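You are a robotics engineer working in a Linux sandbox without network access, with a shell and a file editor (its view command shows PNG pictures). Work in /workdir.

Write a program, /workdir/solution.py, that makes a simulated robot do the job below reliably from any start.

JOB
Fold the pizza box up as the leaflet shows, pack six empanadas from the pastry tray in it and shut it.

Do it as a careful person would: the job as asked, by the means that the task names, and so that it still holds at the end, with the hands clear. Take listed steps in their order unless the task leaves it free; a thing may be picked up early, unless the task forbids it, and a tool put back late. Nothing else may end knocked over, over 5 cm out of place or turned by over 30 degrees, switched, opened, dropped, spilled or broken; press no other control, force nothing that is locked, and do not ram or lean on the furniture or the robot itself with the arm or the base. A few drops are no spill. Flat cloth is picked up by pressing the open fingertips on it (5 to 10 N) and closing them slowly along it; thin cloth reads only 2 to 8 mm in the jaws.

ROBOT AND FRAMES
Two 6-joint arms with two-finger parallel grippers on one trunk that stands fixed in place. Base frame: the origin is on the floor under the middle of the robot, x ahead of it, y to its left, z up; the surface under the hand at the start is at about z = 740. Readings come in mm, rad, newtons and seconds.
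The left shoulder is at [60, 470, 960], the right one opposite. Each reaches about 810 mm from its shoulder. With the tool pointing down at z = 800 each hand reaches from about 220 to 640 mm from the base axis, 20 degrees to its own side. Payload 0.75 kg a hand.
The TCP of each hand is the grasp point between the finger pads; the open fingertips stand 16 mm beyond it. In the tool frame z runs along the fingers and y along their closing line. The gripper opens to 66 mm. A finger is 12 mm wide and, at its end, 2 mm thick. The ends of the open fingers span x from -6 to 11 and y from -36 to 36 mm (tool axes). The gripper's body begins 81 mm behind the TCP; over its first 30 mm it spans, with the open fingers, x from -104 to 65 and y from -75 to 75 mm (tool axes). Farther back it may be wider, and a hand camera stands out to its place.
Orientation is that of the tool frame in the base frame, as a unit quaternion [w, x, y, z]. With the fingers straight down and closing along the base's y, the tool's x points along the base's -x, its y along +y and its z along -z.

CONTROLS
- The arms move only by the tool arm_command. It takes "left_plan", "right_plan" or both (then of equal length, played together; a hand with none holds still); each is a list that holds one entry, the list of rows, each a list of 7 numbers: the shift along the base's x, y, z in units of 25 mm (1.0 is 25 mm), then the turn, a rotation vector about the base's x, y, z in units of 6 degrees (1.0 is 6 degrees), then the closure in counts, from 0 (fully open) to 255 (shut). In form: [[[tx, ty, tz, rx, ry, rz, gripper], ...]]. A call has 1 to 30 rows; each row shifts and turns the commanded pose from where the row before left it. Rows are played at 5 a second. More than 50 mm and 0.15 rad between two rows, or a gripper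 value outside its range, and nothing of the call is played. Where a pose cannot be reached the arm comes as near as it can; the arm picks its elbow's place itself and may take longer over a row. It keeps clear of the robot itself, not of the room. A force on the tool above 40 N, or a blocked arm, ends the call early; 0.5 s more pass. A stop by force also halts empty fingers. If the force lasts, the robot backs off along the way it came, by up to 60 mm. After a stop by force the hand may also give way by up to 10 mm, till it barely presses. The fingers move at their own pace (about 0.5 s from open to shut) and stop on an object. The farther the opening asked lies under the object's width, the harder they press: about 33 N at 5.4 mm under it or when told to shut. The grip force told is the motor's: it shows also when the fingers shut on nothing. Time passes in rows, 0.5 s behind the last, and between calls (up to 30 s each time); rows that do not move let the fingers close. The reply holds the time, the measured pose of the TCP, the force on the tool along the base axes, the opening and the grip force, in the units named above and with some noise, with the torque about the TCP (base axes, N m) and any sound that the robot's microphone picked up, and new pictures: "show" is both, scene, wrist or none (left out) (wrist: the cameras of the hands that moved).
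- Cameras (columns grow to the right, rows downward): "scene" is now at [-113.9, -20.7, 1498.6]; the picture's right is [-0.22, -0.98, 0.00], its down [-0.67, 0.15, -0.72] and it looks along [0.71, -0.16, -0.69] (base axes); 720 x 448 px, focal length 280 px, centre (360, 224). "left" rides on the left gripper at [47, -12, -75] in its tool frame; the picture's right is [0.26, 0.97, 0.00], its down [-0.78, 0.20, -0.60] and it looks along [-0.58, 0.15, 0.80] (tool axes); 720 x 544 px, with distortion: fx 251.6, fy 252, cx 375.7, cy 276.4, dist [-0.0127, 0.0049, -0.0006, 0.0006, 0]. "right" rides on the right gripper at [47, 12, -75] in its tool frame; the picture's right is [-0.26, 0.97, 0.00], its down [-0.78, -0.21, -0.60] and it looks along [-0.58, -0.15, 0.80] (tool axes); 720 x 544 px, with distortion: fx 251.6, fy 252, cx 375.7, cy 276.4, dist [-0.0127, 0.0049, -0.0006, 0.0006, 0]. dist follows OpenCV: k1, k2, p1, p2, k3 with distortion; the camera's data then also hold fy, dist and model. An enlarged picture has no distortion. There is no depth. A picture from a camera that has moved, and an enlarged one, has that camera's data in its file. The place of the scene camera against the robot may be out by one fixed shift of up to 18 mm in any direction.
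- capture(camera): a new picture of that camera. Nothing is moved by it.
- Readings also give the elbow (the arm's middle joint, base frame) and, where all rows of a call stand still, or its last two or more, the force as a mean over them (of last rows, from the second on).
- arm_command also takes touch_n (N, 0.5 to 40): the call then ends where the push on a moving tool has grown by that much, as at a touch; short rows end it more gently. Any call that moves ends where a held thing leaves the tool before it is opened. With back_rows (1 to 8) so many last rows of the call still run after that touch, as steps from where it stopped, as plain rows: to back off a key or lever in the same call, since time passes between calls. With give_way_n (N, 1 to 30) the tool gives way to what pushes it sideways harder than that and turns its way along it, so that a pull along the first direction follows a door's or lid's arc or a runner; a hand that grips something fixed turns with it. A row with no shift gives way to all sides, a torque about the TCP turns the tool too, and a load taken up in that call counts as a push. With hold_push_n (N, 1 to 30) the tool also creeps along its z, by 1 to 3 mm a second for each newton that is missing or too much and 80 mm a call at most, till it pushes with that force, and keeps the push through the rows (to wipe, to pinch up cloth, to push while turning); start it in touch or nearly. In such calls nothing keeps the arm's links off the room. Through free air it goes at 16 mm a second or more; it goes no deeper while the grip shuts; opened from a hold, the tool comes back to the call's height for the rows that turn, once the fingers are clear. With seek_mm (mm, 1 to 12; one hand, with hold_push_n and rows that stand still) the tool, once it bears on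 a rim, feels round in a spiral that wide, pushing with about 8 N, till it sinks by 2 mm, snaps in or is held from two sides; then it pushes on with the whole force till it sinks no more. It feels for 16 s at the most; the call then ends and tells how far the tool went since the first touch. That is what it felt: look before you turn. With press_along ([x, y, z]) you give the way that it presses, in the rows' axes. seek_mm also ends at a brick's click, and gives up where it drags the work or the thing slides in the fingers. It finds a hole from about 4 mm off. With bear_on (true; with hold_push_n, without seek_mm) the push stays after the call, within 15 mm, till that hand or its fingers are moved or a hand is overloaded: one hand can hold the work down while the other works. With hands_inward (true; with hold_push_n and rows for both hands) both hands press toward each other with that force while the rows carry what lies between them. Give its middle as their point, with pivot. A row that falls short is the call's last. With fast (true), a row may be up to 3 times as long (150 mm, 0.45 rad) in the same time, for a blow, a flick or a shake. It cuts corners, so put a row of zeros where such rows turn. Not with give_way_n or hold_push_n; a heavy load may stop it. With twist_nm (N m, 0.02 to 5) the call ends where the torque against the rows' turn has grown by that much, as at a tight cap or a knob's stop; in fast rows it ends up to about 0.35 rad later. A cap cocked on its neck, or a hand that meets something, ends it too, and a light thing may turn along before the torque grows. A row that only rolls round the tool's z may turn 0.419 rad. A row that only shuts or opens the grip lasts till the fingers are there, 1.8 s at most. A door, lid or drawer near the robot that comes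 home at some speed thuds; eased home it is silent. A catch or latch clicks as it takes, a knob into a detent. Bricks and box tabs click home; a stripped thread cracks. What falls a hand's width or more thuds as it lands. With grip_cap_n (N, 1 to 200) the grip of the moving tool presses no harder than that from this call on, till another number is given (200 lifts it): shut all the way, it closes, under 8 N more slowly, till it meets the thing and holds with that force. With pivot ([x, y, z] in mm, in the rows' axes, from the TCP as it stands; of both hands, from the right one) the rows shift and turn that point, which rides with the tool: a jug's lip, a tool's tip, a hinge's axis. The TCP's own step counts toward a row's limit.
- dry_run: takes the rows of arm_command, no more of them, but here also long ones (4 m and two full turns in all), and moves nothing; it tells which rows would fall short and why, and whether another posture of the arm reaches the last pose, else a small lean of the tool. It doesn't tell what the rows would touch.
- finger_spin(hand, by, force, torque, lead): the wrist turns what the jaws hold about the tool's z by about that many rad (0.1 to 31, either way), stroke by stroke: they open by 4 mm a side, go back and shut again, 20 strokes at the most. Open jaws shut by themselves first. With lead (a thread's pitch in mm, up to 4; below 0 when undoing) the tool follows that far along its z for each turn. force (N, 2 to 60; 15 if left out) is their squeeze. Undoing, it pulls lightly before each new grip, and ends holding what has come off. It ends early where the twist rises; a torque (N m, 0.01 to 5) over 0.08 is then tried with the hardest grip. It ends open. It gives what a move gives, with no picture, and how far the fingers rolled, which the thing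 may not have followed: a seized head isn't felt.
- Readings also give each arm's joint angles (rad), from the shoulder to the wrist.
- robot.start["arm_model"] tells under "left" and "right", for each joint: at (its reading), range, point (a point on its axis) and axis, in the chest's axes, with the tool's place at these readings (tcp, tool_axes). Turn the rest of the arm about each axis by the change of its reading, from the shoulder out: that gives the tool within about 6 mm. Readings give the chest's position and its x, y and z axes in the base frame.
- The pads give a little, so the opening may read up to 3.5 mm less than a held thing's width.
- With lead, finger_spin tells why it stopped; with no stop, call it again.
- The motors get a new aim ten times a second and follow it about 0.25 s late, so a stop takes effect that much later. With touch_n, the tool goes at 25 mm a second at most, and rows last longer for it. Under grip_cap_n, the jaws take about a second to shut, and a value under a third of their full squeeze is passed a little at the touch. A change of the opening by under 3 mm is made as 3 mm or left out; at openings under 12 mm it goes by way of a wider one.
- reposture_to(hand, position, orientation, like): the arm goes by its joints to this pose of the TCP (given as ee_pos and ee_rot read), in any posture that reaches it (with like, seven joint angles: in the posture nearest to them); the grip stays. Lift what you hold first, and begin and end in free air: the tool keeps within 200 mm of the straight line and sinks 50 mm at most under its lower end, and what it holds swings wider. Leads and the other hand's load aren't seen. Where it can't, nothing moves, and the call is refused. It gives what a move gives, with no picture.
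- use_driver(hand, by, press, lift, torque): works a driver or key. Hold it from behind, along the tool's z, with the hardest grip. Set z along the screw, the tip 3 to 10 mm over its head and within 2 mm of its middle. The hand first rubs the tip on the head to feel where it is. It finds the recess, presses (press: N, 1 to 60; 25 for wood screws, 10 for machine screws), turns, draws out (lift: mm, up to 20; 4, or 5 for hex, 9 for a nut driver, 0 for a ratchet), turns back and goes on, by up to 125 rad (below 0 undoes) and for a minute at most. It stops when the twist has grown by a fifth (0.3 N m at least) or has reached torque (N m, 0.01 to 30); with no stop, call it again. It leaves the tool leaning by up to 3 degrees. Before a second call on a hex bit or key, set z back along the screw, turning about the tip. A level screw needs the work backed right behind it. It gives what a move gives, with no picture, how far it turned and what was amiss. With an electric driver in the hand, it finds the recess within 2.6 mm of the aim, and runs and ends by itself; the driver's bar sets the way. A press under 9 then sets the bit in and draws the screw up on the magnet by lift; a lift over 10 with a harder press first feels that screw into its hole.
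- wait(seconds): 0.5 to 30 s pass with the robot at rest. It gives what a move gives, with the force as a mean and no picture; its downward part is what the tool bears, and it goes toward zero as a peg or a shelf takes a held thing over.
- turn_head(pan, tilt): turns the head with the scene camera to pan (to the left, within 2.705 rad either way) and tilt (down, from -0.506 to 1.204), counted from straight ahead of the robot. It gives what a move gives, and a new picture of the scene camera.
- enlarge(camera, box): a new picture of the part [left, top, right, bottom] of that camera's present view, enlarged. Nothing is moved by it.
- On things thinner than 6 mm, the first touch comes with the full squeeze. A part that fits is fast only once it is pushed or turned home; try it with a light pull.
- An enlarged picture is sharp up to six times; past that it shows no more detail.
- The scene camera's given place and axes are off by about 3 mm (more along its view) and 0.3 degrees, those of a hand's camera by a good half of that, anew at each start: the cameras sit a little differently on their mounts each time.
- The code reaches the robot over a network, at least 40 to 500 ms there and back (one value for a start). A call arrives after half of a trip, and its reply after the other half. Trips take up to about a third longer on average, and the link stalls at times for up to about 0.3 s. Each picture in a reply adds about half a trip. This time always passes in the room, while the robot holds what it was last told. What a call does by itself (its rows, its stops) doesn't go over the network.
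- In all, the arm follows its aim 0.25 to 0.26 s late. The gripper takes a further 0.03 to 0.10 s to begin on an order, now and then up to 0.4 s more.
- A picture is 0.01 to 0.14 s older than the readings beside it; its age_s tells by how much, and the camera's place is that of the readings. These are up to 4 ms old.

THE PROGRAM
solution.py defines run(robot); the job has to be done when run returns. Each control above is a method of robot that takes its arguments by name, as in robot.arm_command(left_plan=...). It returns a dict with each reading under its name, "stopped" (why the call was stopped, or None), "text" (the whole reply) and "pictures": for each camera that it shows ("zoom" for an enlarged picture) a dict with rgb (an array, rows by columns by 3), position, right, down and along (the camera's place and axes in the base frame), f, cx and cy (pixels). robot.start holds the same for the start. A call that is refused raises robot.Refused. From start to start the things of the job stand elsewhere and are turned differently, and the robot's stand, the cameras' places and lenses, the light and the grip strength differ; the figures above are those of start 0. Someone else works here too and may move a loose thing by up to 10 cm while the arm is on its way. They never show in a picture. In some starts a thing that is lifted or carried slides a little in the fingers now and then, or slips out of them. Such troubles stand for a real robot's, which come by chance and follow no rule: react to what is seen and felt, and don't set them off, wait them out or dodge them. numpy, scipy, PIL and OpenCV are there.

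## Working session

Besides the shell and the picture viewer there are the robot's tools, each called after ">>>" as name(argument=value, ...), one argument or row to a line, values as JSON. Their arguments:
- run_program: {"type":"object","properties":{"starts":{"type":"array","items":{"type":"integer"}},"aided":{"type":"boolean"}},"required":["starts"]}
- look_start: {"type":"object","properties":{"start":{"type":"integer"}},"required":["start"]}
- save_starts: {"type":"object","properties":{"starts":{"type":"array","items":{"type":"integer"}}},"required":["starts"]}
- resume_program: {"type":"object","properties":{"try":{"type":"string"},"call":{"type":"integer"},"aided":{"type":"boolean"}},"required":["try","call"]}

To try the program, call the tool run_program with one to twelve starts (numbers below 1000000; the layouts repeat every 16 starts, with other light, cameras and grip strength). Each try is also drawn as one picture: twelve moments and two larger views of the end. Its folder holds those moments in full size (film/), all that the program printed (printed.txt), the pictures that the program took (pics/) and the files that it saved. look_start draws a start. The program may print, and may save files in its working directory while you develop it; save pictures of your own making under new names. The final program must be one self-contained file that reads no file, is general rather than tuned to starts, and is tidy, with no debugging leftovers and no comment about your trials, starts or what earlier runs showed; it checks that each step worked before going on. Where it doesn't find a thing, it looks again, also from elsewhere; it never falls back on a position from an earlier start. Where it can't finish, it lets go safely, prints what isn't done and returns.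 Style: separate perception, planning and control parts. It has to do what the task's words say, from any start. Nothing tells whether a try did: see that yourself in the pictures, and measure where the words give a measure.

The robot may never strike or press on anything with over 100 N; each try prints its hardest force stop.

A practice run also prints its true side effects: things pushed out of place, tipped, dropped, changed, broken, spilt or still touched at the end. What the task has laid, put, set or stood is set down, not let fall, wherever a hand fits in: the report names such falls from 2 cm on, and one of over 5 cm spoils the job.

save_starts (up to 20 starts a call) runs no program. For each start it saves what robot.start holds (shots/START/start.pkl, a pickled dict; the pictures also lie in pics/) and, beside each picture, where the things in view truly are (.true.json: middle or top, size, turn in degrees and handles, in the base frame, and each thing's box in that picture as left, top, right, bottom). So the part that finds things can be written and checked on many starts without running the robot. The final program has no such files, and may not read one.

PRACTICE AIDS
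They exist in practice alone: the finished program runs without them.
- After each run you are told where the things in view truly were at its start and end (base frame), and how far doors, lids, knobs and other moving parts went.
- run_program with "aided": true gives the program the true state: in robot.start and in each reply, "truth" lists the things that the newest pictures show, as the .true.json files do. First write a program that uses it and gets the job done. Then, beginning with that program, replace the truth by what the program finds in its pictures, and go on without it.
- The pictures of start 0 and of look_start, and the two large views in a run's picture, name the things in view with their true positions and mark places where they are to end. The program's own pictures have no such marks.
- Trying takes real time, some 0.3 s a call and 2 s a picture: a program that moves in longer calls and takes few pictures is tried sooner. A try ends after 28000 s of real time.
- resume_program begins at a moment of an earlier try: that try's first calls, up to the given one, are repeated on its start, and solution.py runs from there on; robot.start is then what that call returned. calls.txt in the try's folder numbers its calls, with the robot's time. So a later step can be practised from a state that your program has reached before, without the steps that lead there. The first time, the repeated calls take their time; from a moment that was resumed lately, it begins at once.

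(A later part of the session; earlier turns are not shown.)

```bash
cd /workdir && wc -l src/*.py && cat src/10_geometry.py src/20_box.py
```

```text
   75 src/10_geometry.py
  125 src/20_box.py
  224 src/30_view.py
   75 src/40_things.py
   66 src/45_eyes.py
  316 src/50_arm.py
  301 src/60_plan.py
  513 src/70_job.py
 1695 total
"""Folds a pizza box from its flat blank, packs six empanadas in it and shuts it.

Parts: geometry, box model, perception, arm control, planning, job.
Lengths are in mm, forces in N, and angles in degrees unless they are joint angles.
"""
import copy
import itertools
import re
from collections import namedtuple
from contextlib import suppress
from functools import partial

import cv2
import numpy as np
from scipy.ndimage import binary_fill_holes, map_coordinates
from scipy.spatial.transform import Rotation

TABLE = 740.0
UP = np.array([0.0, 0.0, 1.0])
DOWN = np.diag([-1.0, 1.0, -1.0])       # fingers down, closing along y
norm = np.linalg.norm


class Failure(Exception):
    """A step of the job could not be done."""


class Blocked(Failure):
    """A hand met something or could not reach its pose."""


# =============================================================================
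# Geometry
# =============================================================================

def cos(angle):
    return np.cos(np.radians(angle))


def sin(angle):
    return np.sin(np.radians(angle))


def rx(angle):
    c, s = cos(angle), sin(angle)
    return np.array([[1, 0, 0], [0, c, -s], [0, s, c]])


def ry(angle):
    c, s = cos(angle), sin(angle)
    return np.array([[c, 0, s], [0, 1, 0], [-s, 0, c]])


def rz(angle):
    c, s = cos(angle), sin(angle)
    return np.array([[c, -s, 0], [s, c, 0], [0, 0, 1]])


def rotvec(matrix):
    return Rotation.from_matrix(matrix).as_rotvec()


def rotation(vector):
    return cv2.Rodrigues(np.asarray(vector, float))[0]


def wrap(angle, period=360.0):
    return (angle + period / 2) % period - period / 2


def swing(angle):
    """Direction, as (inward, up), of a panel that has been folded up by this angle."""
    return np.array([-cos(angle), sin(angle)])


# =============================================================================
# Box model
#
# Box frame: origin under the middle of the base, +Y toward the front wall,
# +X toward the far side. Panels are given as they lie in the flat blank.
# =============================================================================

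CARD = 3.0
SIDE_X, EAR_Y, WALL_Y, WING_X = 126.5, 108.2, 111.6, 122.0
WALL, TOP, INNER, LID, SIDE, WING, FLAP = 49.3, 6.6, 47.0, 213.1, 49.5, 40.3, 41.2
TOP_Y = WALL_Y + WALL
INNER_Y = TOP_Y + TOP
FLAP_Y = -(WALL_Y + WALL + LID)


class Panel:
    """A stiff piece of card, hinged to its parent, with points along its outline."""

    def __init__(self, parent, hinge, out, outline, creases, holes=()):
        self.parent = parent
        self.hinge = np.array([*hinge, CARD / 2])
        self.out = np.array([*out, 0.0])
        self.axis = np.cross(self.out, UP)
        self.outline = np.array(outline, float)
        self.length = float(((self.outline - hinge) @ out).max())
        points, normals, cut = [], [], []
        for k, ring in enumerate(np.array(ring, float) for ring in (outline, *holes)):
            sense = np.sign(cv2.contourArea(ring.astype(np.float32), True)) * (-1 if k else 1)
            for i, (a, b) in enumerate(zip(ring, np.roll(ring, -1, axis=0))):
                size = norm(b - a)
                for t in np.linspace(2.5, size - 2.5, int(size / 6) + 1) if size > 9 else []:
                    points.append(a + t * (b - a) / size)
                    normals.append(sense * np.array([b[1] - a[1], a[0] - b[0]]) / size)
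                    cut.append(k > 0 or i not in creases)
        self.points, self.normals = np.reshape(points, (-1, 2)), np.reshape(normals, (-1, 2))
        self.cut = np.array(cut, bool)
        hull = cv2.convexHull(self.outline.astype(np.float32))[:, 0].astype(float)
        sides = np.roll(hull, -1, axis=0) - hull
        self.bounds = np.c_[sides[:, 1], -sides[:, 0]] / norm(sides, axis=1)[:, None]
        self.limits = np.sum(self.bounds * hull, axis=1)


def make_panels():
    def mirrored(half):
        return half + [(-x, y) for x, y in reversed(half)]

    slots = [[(s * 52, 102.7), (s * 88, 102.7), (s * 88, 106.5), (s * 52, 106.5)] for s in (1, -1)]
    panels = {"base": Panel(None, (0, 0), (1, 0),
                            mirrored([(SIDE_X, -WALL_Y), (SIDE_X, WALL_Y)]), range(4), slots)}
    for name, s in (("far", 1), ("near", -1)):
        panels[name + " side"] = Panel(
            "base", (s * SIDE_X, 0), (s, 0),
            [(s * SIDE_X, -EAR_Y), (s * 176, -EAR_Y), (s * 176, EAR_Y), (s * SIDE_X, EAR_Y)],
            (0, 2, 3))
        for end, e, tip, shoulder in (("front", 1, 167.9, 147.7), ("back", -1, 163.2, 144.4)):
            outline = [(130.5, EAR_Y), (130.5, tip), (164.2, tip), (174.1, shoulder), (174.1, EAR_Y)]
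            panels[f"{name} {end} ear"] = Panel(name + " side", (s * SIDE_X, e * EAR_Y), (0, e),
                                                [(s * x, e * y) for x, y in outline], (4,))
    panels["front wall"] = Panel("base", (0, WALL_Y), (0, 1),
                                 mirrored([(128.7, WALL_Y), (128.7, TOP_Y)]), (1, 3))
    panels["wall top"] = Panel("front wall", (0, TOP_Y), (0, 1),
                               mirrored([(124.4, TOP_Y), (124.4, INNER_Y)]), (1, 3))
    panels["inner wall"] = Panel(
        "wall top", (0, INNER_Y), (0, 1),
        mirrored([(124.4, INNER_Y), (121.7, 214.3), (88, 214.3), (86, 217.4), (57, 217.4),
                  (55, 214.5)]), (11,))
    panels["back wall"] = Panel("base", (0, -WALL_Y), (0, -1),
                                mirrored([(127.6, -WALL_Y), (127.6, -TOP_Y)]), (1, 3))
    panels["lid"] = Panel("back wall", (0, -TOP_Y), (0, -1),
                          mirrored([(WING_X, -TOP_Y), (WING_X, FLAP_Y)]), range(4))
    for name, s in (("far", 1), ("near", -1)):
        outline = [(WING_X, -166.4), (132, -173), (147, -185.5), (162.3, -210), (162.3, -353),
                   (WING_X, -367.9)]
        panels[name + " wing"] = Panel("lid", (s * WING_X, 0), (s, 0),
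                                       [(s * x, y) for x, y in outline], (5,))
    panels["flap"] = Panel("lid", (0, FLAP_Y), (0, -1),
                           mirrored([(116.5, FLAP_Y), (105, FLAP_Y - FLAP)]), (3,))
    return panels


PANELS = make_panels()


class Box:
    """Where the box stands (x, y, yaw) and how far each of its creases is folded."""

    def __init__(self, x, y, yaw):
        self.state = {"x": x, "y": y, "yaw": yaw, **dict.fromkeys(PANELS, 0.0)}

    def __getitem__(self, name):
        return self.state[name]

    def changed(self, values):
        box = copy.copy(self)
        box.state = {**self.state, **values}
        return box

    @property
    def origin(self):
        return np.array([self["x"], self["y"], TABLE])

    @property
    def axes(self):
        return rz(self["yaw"])

    def at(self, x, y, z):
        return self.origin + self.axes @ [x, y, z]

    def local(self, point):
        return (point - self.origin) @ self.axes

    def frames(self):
        """For each panel, the turn and shift that take it from the flat blank to its place."""
        frames = {None: (self.axes, self.origin)}
        for name, panel in PANELS.items():
            turn, shift = frames[panel.parent]
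            fold = rotation(panel.axis * np.radians(self[name]))
            frames[name] = (turn @ fold, shift + turn @ (panel.hinge - fold @ panel.hinge))
        return [frames[name] for name in PANELS]

    def outlines(self):
        return [np.c_[panel.outline, np.full(len(panel.outline), CARD / 2)] @ turn.T + shift
                for panel, (turn, shift) in zip(PANELS.values(), self.frames())]
```

```bash
cd /workdir && cat src/50_arm.py src/60_plan.py
```

```text
# =============================================================================
# Arm control
# =============================================================================

SIDES = {"left": -1, "right": 1}
OPEN, TIP = 66.0, 16.0
LINKS = np.array([[0, 0, 0], [0, 0, 0], [59.55, 0, 300], [0, 0, 300], [0, 0, 0], [0, 0, 199.7]])
ROLLS = (True, False, False, True, False, True)
LOWEST = np.array([-3.01, -1.77, 0.08, -3.01, 0.0, -3.01])
HIGHEST = np.array([3.01, 1.18, 3.06, 3.01, 2.15, 3.01])
FRICTION = np.radians([0.17, 0.3, 0.42, 0.16, 0.2, 0.2])     # by which the joints trail
LOADED_FRICTION = np.radians([0, 0.75, 0, 0, 0, 0])
SAG = np.radians([0, 1.15, 0.35, 0.35, 0.25, 0])
STIFFNESS = np.array([180.0, 205, 230, 70, 120, 30])          # N m / rad

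Pose = namedtuple("Pose", "point axes gap wrench", defaults=(np.zeros(6),))
Shot = namedtuple("Shot", "view joints place axes")     # with the camera's place on the hand


def tip_pose(tip, axes, gap, force=(0, 0, 0), finger=0, asked=None):
    """The pose that has a fingertip (finger +1 or -1; 0: between them) push at a point."""
    lever = axes @ [0, finger * gap / 2, TIP]
    return Pose(tip - lever, axes, gap if asked is None else asked,
                np.r_[force, np.cross(lever, force) / 1000])


def shifted(pose, shift, gap=None):
    return Pose(pose.point + shift, pose.axes, pose.gap if gap is None else gap)


def shoulder(hand):
    return np.array([60.0, -470.0 * SIDES[hand], 960.0])


def forward(hand, joints):
    """TCP, tool axes, Jacobian and the share of the arm's weight that each joint bears."""
    point, axes, places, spins = shoulder(hand), np.eye(3), [], []
    for angle, link, roll in zip(np.degrees(joints), LINKS, ROLLS):
        point = point + axes @ link
        places.append(point)
        spins.append(SIDES[hand] * axes[:, 2] if roll else axes[:, 1])
        axes = axes @ (rz(SIDES[hand] * angle) if roll else ry(angle))
    places, spins = np.array(places), np.array(spins)
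    weight = np.zeros(6)
    for centre, count, mass in (((places[1] + places[2]) / 2, 2, 0.8),
                                ((places[2] + places[3]) / 2, 3, 0.6),
                                (places[3], 3, 0.4), (places[3] + 100 * axes[:, 2], 6, 0.8)):
        lever = centre - places[:count]
        weight[:count] += mass * (spins[:count, 1] * lever[:, 0] - spins[:count, 0] * lever[:, 1])
    jacobian = np.vstack([np.cross(spins, point - places).T, spins.T])
    return point, axes, jacobian, weight / [1, 700, 450, 60, 60, 30]


def inverse(hand, point, axes):
    """The joint angles that bring the TCP to a pose with elbow up and wrist bent down, or None."""
    wrist = point - LINKS[5, 2] * axes[:, 2] - shoulder(hand)
    upper, lower, offset = norm(LINKS[2]), LINKS[3, 2], np.arctan2(LINKS[2, 0], LINKS[2, 2])
    cosine = (wrist @ wrist - upper ** 2 - lower ** 2) / (2 * upper * lower)
    if abs(cosine) > 1:
        return None
    bend, heading = np.arccos(cosine), np.arctan2(wrist[1], wrist[0])
    pitch = (np.arctan2(norm(wrist[:2]), wrist[2])
             - np.arctan2(lower * np.sin(bend), upper + lower * np.cos(bend)))
    rest = (rz(np.degrees(heading)) @ ry(np.degrees(pitch + bend))).T @ axes
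    side = SIDES[hand]
    joints = np.array([side * heading, pitch - offset, bend + offset,
                       side * np.arctan2(rest[1, 2], rest[0, 2]),
                       np.arccos(np.clip(rest[2, 2], -1, 1)),
                       side * np.arctan2(rest[2, 1], -rest[2, 0])])
    return joints if (joints > LOWEST).all() and (joints < HIGHEST).all() else None


class Calibration:
    """What a hand's readings are out by, as learnt from the places that its camera saw from."""

    SPREAD = np.r_[np.radians([1, 1, 1, 3, 3, 3]),              # zero points of the joints
                   np.radians([0.1, 0.3, 1, 0.3, 0.3, 0.1]),    # their give under the arm's weight
                   12, 12, 4,                                   # place of the shoulder
                   1.5, 1.5, 2.5]                               # place of the camera on the hand

    def __init__(self, hand):
        self.hand, self.samples = hand, []
        self.values, self.nearby = np.zeros(len(self.SPREAD)), np.zeros(3)

    @property
    def base(self):
        return self.values[12:15]

    @property
    def mount(self):
        return self.values[15:]

    def offsets(self, weight):
        return self.values[:6] + self.values[6:12] * weight

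    def true(self, joints):
        point, axes, _, _ = forward(self.hand, joints + self.offsets(forward(self.hand, joints)[3]))
        return point + self.base + self.nearby, axes

    def solve(self, pose):
        """The readings at which the hand truly has a pose, or None."""
        joints = inverse(self.hand, pose.point - self.base - self.nearby, pose.axes)
        return None if joints is None else joints - self.offsets(forward(self.hand, joints)[3])

    def camera(self, shot):
        """A hand's picture, with its camera where it truly was as far as is known."""
        point, axes = self.true(shot.joints)
        view = copy.copy(shot.view)
        view.position, view.axes = point + axes @ (self.mount + shot.place), axes @ shot.axes
        return view

    def learn(self, sightings):
        """Takes in pairs of a hand's picture and the view that it turned out to be."""
        for shot, seen in sightings:
            axes = seen.axes @ shot.axes.T
            self.samples.append((shot.joints, forward(self.hand, shot.joints)[3],
                                 seen.position - axes @ shot.place, axes))
        scale, miss = np.array([1, 1, 1, 200, 200, 200]) / 0.7, np.zeros(6)
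        for width in (60, 25, 10, 6, 4):
            normal, right = np.diag(self.SPREAD ** -2), -self.values / self.SPREAD ** 2
            for joints, weight, point, axes in self.samples[:7] + self.samples[7:][-25:]:
                tcp, tool, jacobian, _ = forward(self.hand, joints + self.offsets(weight))
                miss = np.r_[point - tcp - self.base - tool @ self.mount, rotvec(axes @ tool.T)]
                slope = scale[:, None] * np.c_[jacobian, jacobian * weight, np.eye(6, 3),
                                               np.eye(6, 3) @ tool]
                trust = 1 / (1 + (norm(scale * miss) / width) ** 2)
                normal += trust * slope.T @ slope
                right += trust * slope.T @ (scale * miss)
            self.values = self.values + np.linalg.solve(normal, right)
        self.nearby = 0.7 * np.clip(miss[:3], -3, 3) * (len(sightings) == 1)

    def shift(self, shift):
        self.values[12:15] += shift
        self.samples = [(q, weight, point + shift, axes) for q, weight, point, axes in self.samples]


class Link:
    """The robot, with its newest readings and the number of clicks that it has heard."""

    def __init__(self, robot):
        self.robot, self.readings, self.clicks = robot, robot.start, 0

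    def call(self, name, **arguments):
        reply = getattr(self.robot, name)(**arguments)
        if "right_ee_pos" in reply:
            self.readings = reply
        self.clicks += sum(line.count("click") for line in reply["text"].splitlines()
                           if "heard" in line)
        return reply

    def wait(self, seconds):
        self.call("wait", seconds=seconds)


class Arm:
    """Moves a soft arm to true poses, allowing for its sag, its friction and the push asked for."""

    def __init__(self, link, hand):
        self.link, self.hand, self.model = link, hand, Calibration(hand)
        self.heading, self.fell_short = np.zeros(6), False
        self.restart(OPEN)
        self.command = forward(hand, self.joints - SAG * forward(hand, self.joints)[3])[:2]

    def restart(self, gap):
        """Takes up from the measured pose, as the robot does after a stop."""
        self.command, self.joints = self.read_pose(), self.read_joints()
        self.goal = Pose(*self.model.true(self.joints), gap)
        self.bias, self.load = (np.zeros(3), np.eye(3)), np.zeros(6)

    def read(self, name):
        return np.array(self.link.readings[f"{self.hand}_{name}"], float)

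    def read_pose(self):
        return self.read("ee_pos"), Rotation.from_quat(np.roll(self.read("ee_rot"), -1)).as_matrix()

    def read_joints(self):
        joints = np.delete(self.read("joint angles"), 2)
        point, _, jacobian, _ = forward(self.hand, joints)
        slope = jacobian[:3]
        return joints + np.linalg.solve(slope.T @ slope + 1e4 * np.eye(6),
                                        slope.T @ (self.read("ee_pos") - point))

    @property
    def gap(self):
        return float(self.read("finger_gap"))

    @property
    def pose(self):
        return Pose(*self.model.true(self.read_joints()), self.gap)

    def fingertip(self, finger=0):
        point, axes, gap, _ = self.pose
        return point + axes @ [0, finger * gap / 2, TIP]

    def shoot(self):
        view = View(self.link.call("capture", camera=self.hand)["pictures"][self.hand])
        point, axes = self.read_pose()
        return Shot(view, self.read_joints(), (view.position - point) @ axes, axes.T @ view.axes)

    def view(self):
        return self.model.camera(self.shoot())

    def learn(self, sightings):
        self.model.learn(sightings)
        self.goal = Pose(*self.model.true(self.joints), *self.goal[2:])

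    def solve(self, pose):
        joints = self.model.solve(pose)
        if joints is None:
            raise Blocked(f"the {self.hand} hand cannot reach {pose.point.round()}")
        return joints

    def rows(self, joints, gap, wrench=np.zeros(6)):
        """Rows that take the command on to where the joints come to rest at these readings."""
        _, _, jacobian, weight = forward(self.hand, joints)
        load = jacobian.T @ (wrench / [1000, 1000, 1000, 1, 1, 1]) / STIFFNESS
        change = joints + load - self.joints - self.load
        self.heading = np.clip(self.heading + change / np.radians(0.08), -1, 1)
        self.joints, self.load = joints, load
        lag = FRICTION + LOADED_FRICTION * abs(weight - load * STIFFNESS / 7.3)
        point, axes, _, _ = forward(self.hand, joints + lag * self.heading - SAG * weight + load)
        point, axes = point - self.bias[0], axes @ self.bias[1].T
        shift, turn = point - self.command[0], np.degrees(rotvec(axes @ self.command[1].T))
        self.command = point, axes
        count = int(max(norm(shift) / 48, norm(turn) / 8.4)) + 1
        closure = np.clip(255 * (1 - gap / OPEN), 0, 255)
        return [np.r_[shift / 25 / count, turn / 6 / count, closure].tolist()] * count

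    def play(self, steps, hold, options):
        """Plays (joints, pose) steps. Gives how many were made and why it stopped, if it did."""
        rows, made = [], []
        for i, (joints, pose) in enumerate(steps):
            rows += self.rows(joints, pose.gap, pose.wrench)
            made += [i] * (len(rows) - len(made))
            self.goal = pose
        rows += [[0.0] * 6 + rows[-1][6:]] * hold
        made += [len(steps) - 1] * hold
        for first in range(0, len(rows), 30):
            reply = self.link.call("arm_command", **options,
                                   **{f"{self.hand}_plan": [rows[first:first + 30]]})
            if reply["stopped"]:
                row = re.search(r"row (\d+)", reply["stopped"])
                index = made[min(first + int(row[1]) - 1 if row else first, len(made) - 1)]
                self.restart(steps[index][1].gap)
                return index, reply["stopped"]
        self.fell_short = "out of reach" in reply["text"]
        return len(steps), None

    def line(self, poses, step, turn):
        """Steps along straight lines through the poses."""
        steps, start = [], self.goal
        for pose in poses:
            shift, spin = pose.point - start.point, rotvec(pose.axes @ start.axes.T)
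            wrench = pose.wrench - start.wrench
            count = max(1, norm(shift) / step, np.degrees(norm(spin)) / turn, norm(wrench[:3]) / 8)
            for t in np.linspace(0, 1, int(np.ceil(count)) + 1)[1:]:
                between = Pose(start.point + t * shift, rotation(t * spin) @ start.axes,
                               start.gap + t * (pose.gap - start.gap), start.wrench + t * wrench)
                steps.append((self.solve(between), between))
            start = pose
        return steps

    def attempt(self, *poses, step=25, turn=6, hold=1, **options):
        """Goes through the poses until anything stops the hand. Tells whether it came through."""
        return self.play(self.line(poses, step, turn), hold, options)[1] is None

    def follow(self, steps, hold, options):
        for _ in range(5):
            made, stop = self.play(steps, hold, options)
            if stop is None:
                return
            if "held thing" not in stop:
                break
            steps = steps[made:]
        raise Blocked(f"the {self.hand} hand was stopped")

    def push(self, *poses, step=25, turn=6, hold=1, **options):
        """Goes through the poses in touch with the work, whether or not it stays in the grip."""
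        self.follow(self.line(poses, step, turn), hold, options)

    def move(self, *poses, **options):
        """Goes through the poses in free air, and notes what the arm then is off by."""
        self.push(*poses, **options)
        self.note_bias()

    def note_bias(self):
        if not self.fell_short:
            point, axes, _, _ = forward(self.hand, self.read_joints())
            wanted_point, wanted_axes, _, _ = forward(self.hand, self.joints)
            self.nudge(wanted_point - point, wanted_axes.T @ axes)

    def nudge(self, shift, turn=np.eye(3)):
        self.bias = (self.bias[0] - shift, turn @ self.bias[1])

    def travel(self, pose, hold=1):
        """Goes to a pose by the joints, through free air, and no lower than the way's ends."""
        start, end = self.joints, self.solve(pose)
        floor = min(self.goal.point[2], pose.point[2])
        count = int(max(abs(end - start) @ [18, 18, 14, 3, 5, 0], abs(end - start).sum() * 5,
                        abs(end - start).max() * 8)) + 1
        steps = []
        for t in np.linspace(0, 1, count + 1)[1:]:
            joints = start + t * (end - start)
            slope = forward(self.hand, joints)[2][:3, :3]
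            lack = max(0, floor - self.model.true(joints)[0][2])
            joints[:3] += np.linalg.solve(slope.T @ slope + 900 * np.eye(3), slope[2] * lack)
            steps.append((joints, Pose(*self.model.true(joints), pose.gap)))
        self.follow(steps, hold, {})
        self.note_bias()

    def rise(self, height, gap=None):
        """Goes straight up till the TCP is at least this high over the table."""
        lift = max(0, TABLE + height - self.goal.point[2])
        self.move(shifted(self.goal, lift * UP, gap), grip_cap_n=200)


# =============================================================================
# Planning
# =============================================================================

HOVER = 75.0
PARKED = {"left": Pose(np.array([270.0, 560, 990]), rz(-90) @ DOWN, OPEN),
          "right": Pose(np.array([280.0, -720, 1000]), DOWN, OPEN)}
WAITING = Pose(np.array([360.0, -330, 1010]), DOWN, OPEN)

# Hand poses for learning what an arm's readings are out by: place in the box frame, and turns.
VIEWPOINTS = {
    "right": [((-60, -120, 240), 5, 5, 0), ((-30, -100, 115), 10, -10, 100),
              ((-80, -120, 110), 30, 20, 35), ((-30, 95, 120), 0, 30, 10),
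              ((40, 60, 120), -30, -20, -35), ((20, -20, 130), 25, -20, -80),
              ((60, -190, 125), 15, 0, -85)],
    "left": [((-40, 250, 145), -20, 10, -40), ((-80, 170, 125), -25, 0, -50),
             ((-5, 295, 235), -55, -15, -100), ((10, 155, 140), -40, -15, -120),
             ((0, 230, 150), -50, 20, -125), ((-10, 225, 220), -15, -25, -200),
             ((-30, 265, 130), -15, -20, -180)]}


def viewpoints(hand, box):
    origin = np.array([np.clip(box["x"], 370, 440), box["y"], TABLE])
    return [Pose(origin + place, rx(a) @ ry(b) @ rz(c) @ DOWN, OPEN)
            for place, a, b, c in VIEWPOINTS[hand]]


def stands(room, tray):
    """Where the box should stand for each part of the work: in reach, clear of leaflet and tray."""
    edge = float(tray[:, 1].min())
    return {"far side": (min(420, room - 202), min(-340, edge - 245)),
            "near side": (min(445, room - 134), min(-340, edge - 245)),
            "far ears": (min(410, room - 206), min(-370, edge - 245)),
            "wall top": (392, min(-305, edge - 245)),
            "front wall": (398, min(-280, edge - 215)),
            "lid": (min(425, room - 138), -335),
            "packing": (405, min(-215, edge - 138))}


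def drift(before, after):
    """How far the front or the lid of the box lies from where it lay."""
    return max(norm(after.at(0, y, 0) - before.at(0, y, 0)) for y in (110, -290))


def drag_pose(box, height, push=0):
    """Both fingertips over the base, near the middle of the whole blank."""
    return tip_pose(box.at(0, -55, CARD + height), box.axes @ rz(90) @ DOWN, 44, -push * UP)


class Hinge:
    """Hand poses in the upright plane across a crease: x runs inward from it, and z up."""

    def __init__(self, box, x, y, heading, finger, tilt=0):
        self.origin, self.axes = box.at(x, y, 0), box.axes @ rz(heading)
        self.tilted, self.finger = box.axes @ ry(tilt) @ rz(heading), finger

    def pose(self, x, z, roll, gap, force=(0, 0), asked=None, outer=False):
        """Has the inner (or outer) fingertip at x, z, with the hand leaning inward by roll."""
        axes = self.tilted @ ry(roll) @ rz(-90 * self.finger) @ DOWN
        return tip_pose(self.origin + self.axes @ [x, 0, z], axes, gap,
                        self.axes @ [force[0], 0, force[1]],
                        -self.finger if outer else self.finger, asked)

    def local(self, point):
        return ((point - self.origin) @ self.axes)[[0, 2]]


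# A crease that is folded by strokes: where the hand works on it, the panel's length, which finger
# is the inner one, the angle to rest at, the angle to fold to, and for how long it is held there.
Crease = namedtuple("Crease", "panel x y heading length finger goal aim hold inset")
FAR_SIDE = Crease("far side", SIDE_X, 60, 180, SIDE, 1, 82, 145, 15, 42)
NEAR_SIDE = Crease("near side", -SIDE_X, 10, 0, SIDE, -1, 82, 145, 15, 42)
WALL_TOP = Crease("wall top", 0, TOP_Y, -90, TOP + INNER, -1, 31, 85, 2, 42)
FAR_WING = Crease("far wing", WING_X, -330, 180, WING, -1, 90, 158, 12, 46)
NEAR_WING = Crease("near wing", -WING_X, -330, 0, WING, 1, 90, 158, 12, 46)
LID_FLAP = Crease("flap", 0, FLAP_Y, 90, FLAP, 1, 52, 104, 8, 46)


class Stroke:
    """One finger holds the card down inside a crease and the other bears on the panel's edge;
    the hand then rolls about the first fingertip, which lifts the edge, and the jaws fold it over.
    """

    PUSH, ROLL = 21.0, 45

    def __init__(self, box, crease, aim):
        self.hinge = Hinge(box, crease.x, crease.y, crease.heading, crease.finger)
        self.length, self.aim, self.level = crease.length, aim, CARD
        self.angle = float(np.clip(box[crease.panel], 0, 88))
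        self.roll = -2.8 if self.angle < 8 else -1.0
        self.inset = min(crease.inset, 62 - self.span(0, self.angle, self.roll))
        slack = 4 if self.angle < 30 else 6
        self.gap = min(OPEN, self.span(self.inset, self.angle, self.roll) + slack)

    def span(self, inset, angle, roll):
        """The opening at which the outer finger meets the panel's edge."""
        return (inset * cos(roll) + self.length * cos(angle - roll)
                + CARD / 2 * (sin(angle - roll) - sin(roll)))

    def lifted(self, roll):
        """The panel's angle after the hand has rolled this far with the edge stuck to the pad."""
        rise = self.length * sin(self.angle - self.roll) + self.inset * (sin(roll) - sin(self.roll))
        return roll + np.degrees(np.arcsin(min(rise / self.length, 0.985)))

    def above(self, height, roll=None, gap=None, push=0):
        return self.hinge.pose(self.inset, self.level + height, self.roll if roll is None else roll,
                               self.gap if gap is None else gap, (0, -push))

    def hover(self):
        return self.above(HOVER, 0, OPEN)

    def folding(self, angle, roll, squeeze):
        """Holds the panel at an angle, asking for an opening that is too small by squeeze."""
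        if angle - roll <= 90:
            gap = self.span(self.inset, angle, roll)
            return self.hinge.pose(self.inset, self.level, roll, gap, (0, -self.PUSH),
                                   max(0, gap - squeeze))
        lever = self.inset * sin(roll) / sin(angle - roll)
        gap = self.inset * cos(roll) + lever * cos(angle - roll) + 0.5
        push = self.PUSH * np.interp(angle, [135, 160], [1, 0.6])
        inner = self.hinge.pose(self.inset, self.level, roll, gap, (0, -push), max(0, gap - squeeze))
        outer = self.hinge.pose(0, 0, roll, gap, (0, 250 / lever * cos(angle)), outer=True)
        return inner._replace(wrench=inner.wrench + outer.wrench)

    def grip(self):
        return self.folding(self.angle, self.roll, 6 if self.angle < 50 else 2)

    def fold(self):
        """The poses of the fold, and the angle and roll at its end."""
        last = self.ROLL
        while last > 20 and self.lifted(last) > self.aim:
            last -= 1
        rolls = np.linspace(self.roll, last, 13)[1:]
        firm = 12 if self.angle < 30 else 8
        angles = np.array([self.lifted(roll) for roll in rolls])
        if angles[-1] - last > 52:
            angles += (min(self.aim, last + 90) - angles[-1]) * np.linspace(0, 1, 12) ** 3
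        squeezes = np.where(angles - rolls < 65, np.interp(rolls, [18, 45], [firm, 4]), 3)
        poses = [self.folding(*values) for values in zip(angles, rolls, squeezes)]
        end = angles[-1]
        if last + 89 <= end < self.aim and self.inset > 28:
            poses += [self.folding(angle, last, 3) for angle in np.linspace(end, self.aim, 4)[1:]]
            end = self.aim
        return poses, end, last

    def release(self, end, last):
        roll = last - (20 if end < 100 else 35)
        angle = max(end - 25, 0) if end < 50 else 0.55 * end
        gap = min(OPEN, self.span(self.inset, angle, roll) + 10)
        return [self.folding(min(end, last + 90), last, 2), self.folding(angle, roll, 0),
                self.above(0, roll, gap, 0.6 * self.PUSH), self.above(0, roll, gap),
                self.above(8, roll, gap), self.above(8, min(roll, 10), min(OPEN, gap + 8))]


def ear_pose(box, ear, angle, height, gap, push=0):
    """The fingers astride an ear that is turned in by this angle."""
    side, end = 1 if "far" in ear else -1, 1 if "front" in ear else -1
    axes = box.axes @ ry(side * (90 - box[PANELS[ear].parent])) @ rz(side * end * angle)
    tip = box.at(side * SIDE_X, end * EAR_Y, CARD / 2) + axes @ [0, 34 * end, height]
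    return tip_pose(tip, axes @ rz(-90 * side * end) @ DOWN, gap, -push * UP)


def front_hinge(box, along, finger=-1, tilt=0):
    return Hinge(box, along, WALL_Y, -90, finger, tilt)


def left_hinge(box):
    return front_hinge(box, -64, 1, -13)


def right_hinge(box):
    return front_hinge(box, 70, -1, 8)


def strip_pose(box, wall, top, inner, push=0, reach=31, clear=0):
    """The left hand's outer finger against the outside of wall top and inner wall."""
    total = wall + top + inner
    root = np.array([0, CARD / 2]) + WALL * swing(wall) + TOP * swing(wall + top)
    if total > 54:
        spot = root + (reach - TOP) * swing(total) + (CARD / 2 + clear) * swing(total - 90)
    else:
        edge = root + INNER * swing(total) + CARD / 2 * swing(total - 90)
        spot = edge - (TOP + INNER - reach) * swing(54) + clear * swing(-36)
    return left_hinge(box).pose(
        *spot, np.interp(total, [60, 140, 180], [-36, -40, -45]),
        np.interp(total, [130, 165], [OPEN, 8]), push * swing(total + 90), outer=True)


def side_wall_pose(box, gap, back=0, push=0):
    """The left hand astride the near side wall, to hold the box down."""
    axes = box.axes @ rx(-33) @ rz(-90) @ DOWN
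    return tip_pose(box.at(-SIDE_X, 50, 30) - back * axes[:, 2], axes, gap, -push * UP)


def wing_pose(box, angle, gap, back=0):
    """The right hand astride the near wing, with lid and back wall raised by this angle."""
    axes = box.axes @ rx(-0.42 * angle) @ ry(7) @ rz(90) @ DOWN
    spot = box.at(0, -WALL_Y, CARD / 2) + box.axes @ rx(-angle) @ [3 - WING_X, -WALL - 150, 24]
    return Pose(spot - (8 + back) * axes[:, 2], axes, gap)


def on_lid(wall, lid, reach):
    """The point (Y, z) of the lid that lies this far from its crease."""
    return np.array([-WALL_Y, CARD / 2]) + WALL * swing(wall) + reach * swing(wall + lid)


def behind_pose(box, spot, lean=45, push=0):
    """The shut right hand, coming from behind the box, with its tip at a point (Y, z)."""
    return tip_pose(box.at(0, *spot), box.axes @ rx(lean) @ rz(90) @ DOWN, 0, -push * UP)


def lid_pose(box, wall, lid, reach, push=0, clear=0):
    """The right hand's tip on the outside of the lid."""
    spot = on_lid(wall, lid, reach) + (2 + clear) * swing(wall + lid - 90)
    return behind_pose(box, spot, np.interp(wall + lid, [60, 150], [45, 30]), push)


AJAR = 68


def tuck_pose(box, flap, depth=28, clear=0, push=0):
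    """The shut left hand's slanted side against the flap's edge, with the lid ajar."""
    y, z = on_lid(90, AJAR, LID) + FLAP * swing(90 + AJAR + flap)
    tip = box.at(-40, y + 3.5 + clear - depth * np.tan(np.radians(10)), z - depth)
    return tip_pose(tip, box.axes @ rx(-30) @ DOWN, 0, box.axes @ [0, -push, 0])


SLOTS = [(x, y) for y in (-60, -2, 56) for x in (52, -52)]
BODY = np.array(list(itertools.product((-104, 65), (-75, 75), (-81, -111))), float)
TIPS = np.array(list(itertools.product((-6, 11), (-31, 31), (TIP,))), float)
CARRY, OVER_WALL = 44.0, 62.0


def grip_pose(empanada, spin, lean, tilt):
    """The fingers astride an empanada, their tips just clear of what it lies on."""
    axes = rz(empanada.yaw + spin) @ ry(lean) @ rx(tilt) @ DOWN
    height = empanada.floor + 3.5 - 0.06 * abs(tilt) - (TIPS @ axes[2]).min()
    point = np.array([*empanada.centre, height])
    return Pose(point - np.array([*axes[:2, 2], 0]) * (height - empanada.floor - 12) / -axes[2, 2],
                axes, OPEN - abs(tilt) / 2)


def allowed(arm, pose, height, room):
    """The joints for a pose if the arm has it to spare and the hand's body is clear, else None."""
    body = pose.point + BODY @ pose.axes.T
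    if body[:, 2].min() < TABLE + height or (body[:, 0] > room + 0.45 * (body[:, 2] - TABLE)).any():
        return None
    joints = arm.model.solve(pose)
    if joints is None or joints[2] < 0.68 or joints[4] < 0.2 or abs(joints[[3, 5]]).max() > 2.8:
        return None
    point, axes, _, _ = forward(arm.hand, joints)
    away, aside = np.degrees(np.arcsin([-axes[0, 2], abs(axes[1, 2])]))
    plate = np.interp(away, [-30, 0, 8, 24], [300, 255, 231, 215]) + aside * (0.4 if away > 0 else 0)
    return joints if point[0] + 8 * axes[0, 2] > plate else None


def plan_carry(arm, source, target, height, room):
    """The easiest pair of grip poses, with its cost, for taking an empanada to a place; or None."""
    best = None
    for lean, tilt in itertools.product(range(-36, 37, 4), range(-18, 19, 6)):
        effort = abs(lean) + 3.5 * abs(tilt)
        if best and effort > best[0]:
            continue
        ends = [[(pose, joints) for pose in (grip_pose(thing, spin, lean, tilt) for spin in (0, 180))
                 if (joints := allowed(arm, pose, floor, room)) is not None]
                for thing, floor in ((source, 42), (target, height))]
        for (pick, a), (place, b) in itertools.product(*ends):
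            cost = effort + 5 * abs(a - b).sum() + 3 * (abs(a[5]) + abs(b[5]))
            if np.degrees(norm(rotvec(pick.axes @ place.axes.T))) < 150 > np.degrees(abs(a[5] - b[5])):
                best = min(best or (np.inf,), (cost, pick, place), key=lambda plan: plan[0])
    return best


def carry_path(box, pick, place):
    """From pick to over place, low down except where the way crosses one of the box's walls."""
    spin, way = rotvec(place.axes @ pick.axes.T), place.point - pick.point
    poses = [shifted(pick, CARRY * UP, 0)]
    for t in np.linspace(0, 1, int(norm(way) / 25) + 2)[1:]:
        x, y, _ = box.local(pick.point + t * way)
        outside = max(abs(x) - SIDE_X, abs(y) - WALL_Y)
        lift = np.interp(abs(outside), [65, 90], [OVER_WALL, CARRY])
        poses.append(Pose(pick.point + t * way + lift * UP, rotation(t * spin) @ pick.axes, 0))
    return poses


def free_spots(tray, others):
    """Places on the tray with room for an empanada and the fingers, nearest the right arm first."""
    spots = []
    for side in (tray[1] - tray[0], tray[2] - tray[1]):
        yaw = float(np.degrees(np.arctan2(side[1], side[0])))
        axes = rz(yaw)[:2, :2]
        low, high = (tray @ axes).min(axis=0) + [60, 48], (tray @ axes).max(axis=0) - [60, 48]
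        for spot in itertools.product(*np.linspace(low, high, 9).T):
            centre = axes @ spot
            if not any(cv2.rotatedRectangleIntersection((tuple(centre), (108, 88), yaw),
                                                        (tuple(e.centre), (95, 47), e.yaw))[0]
                       for e in others):
                spots.append(Empanada(centre, yaw))
    return sorted(spots, key=lambda spot: norm(spot.centre - shoulder("right")[:2]))
```

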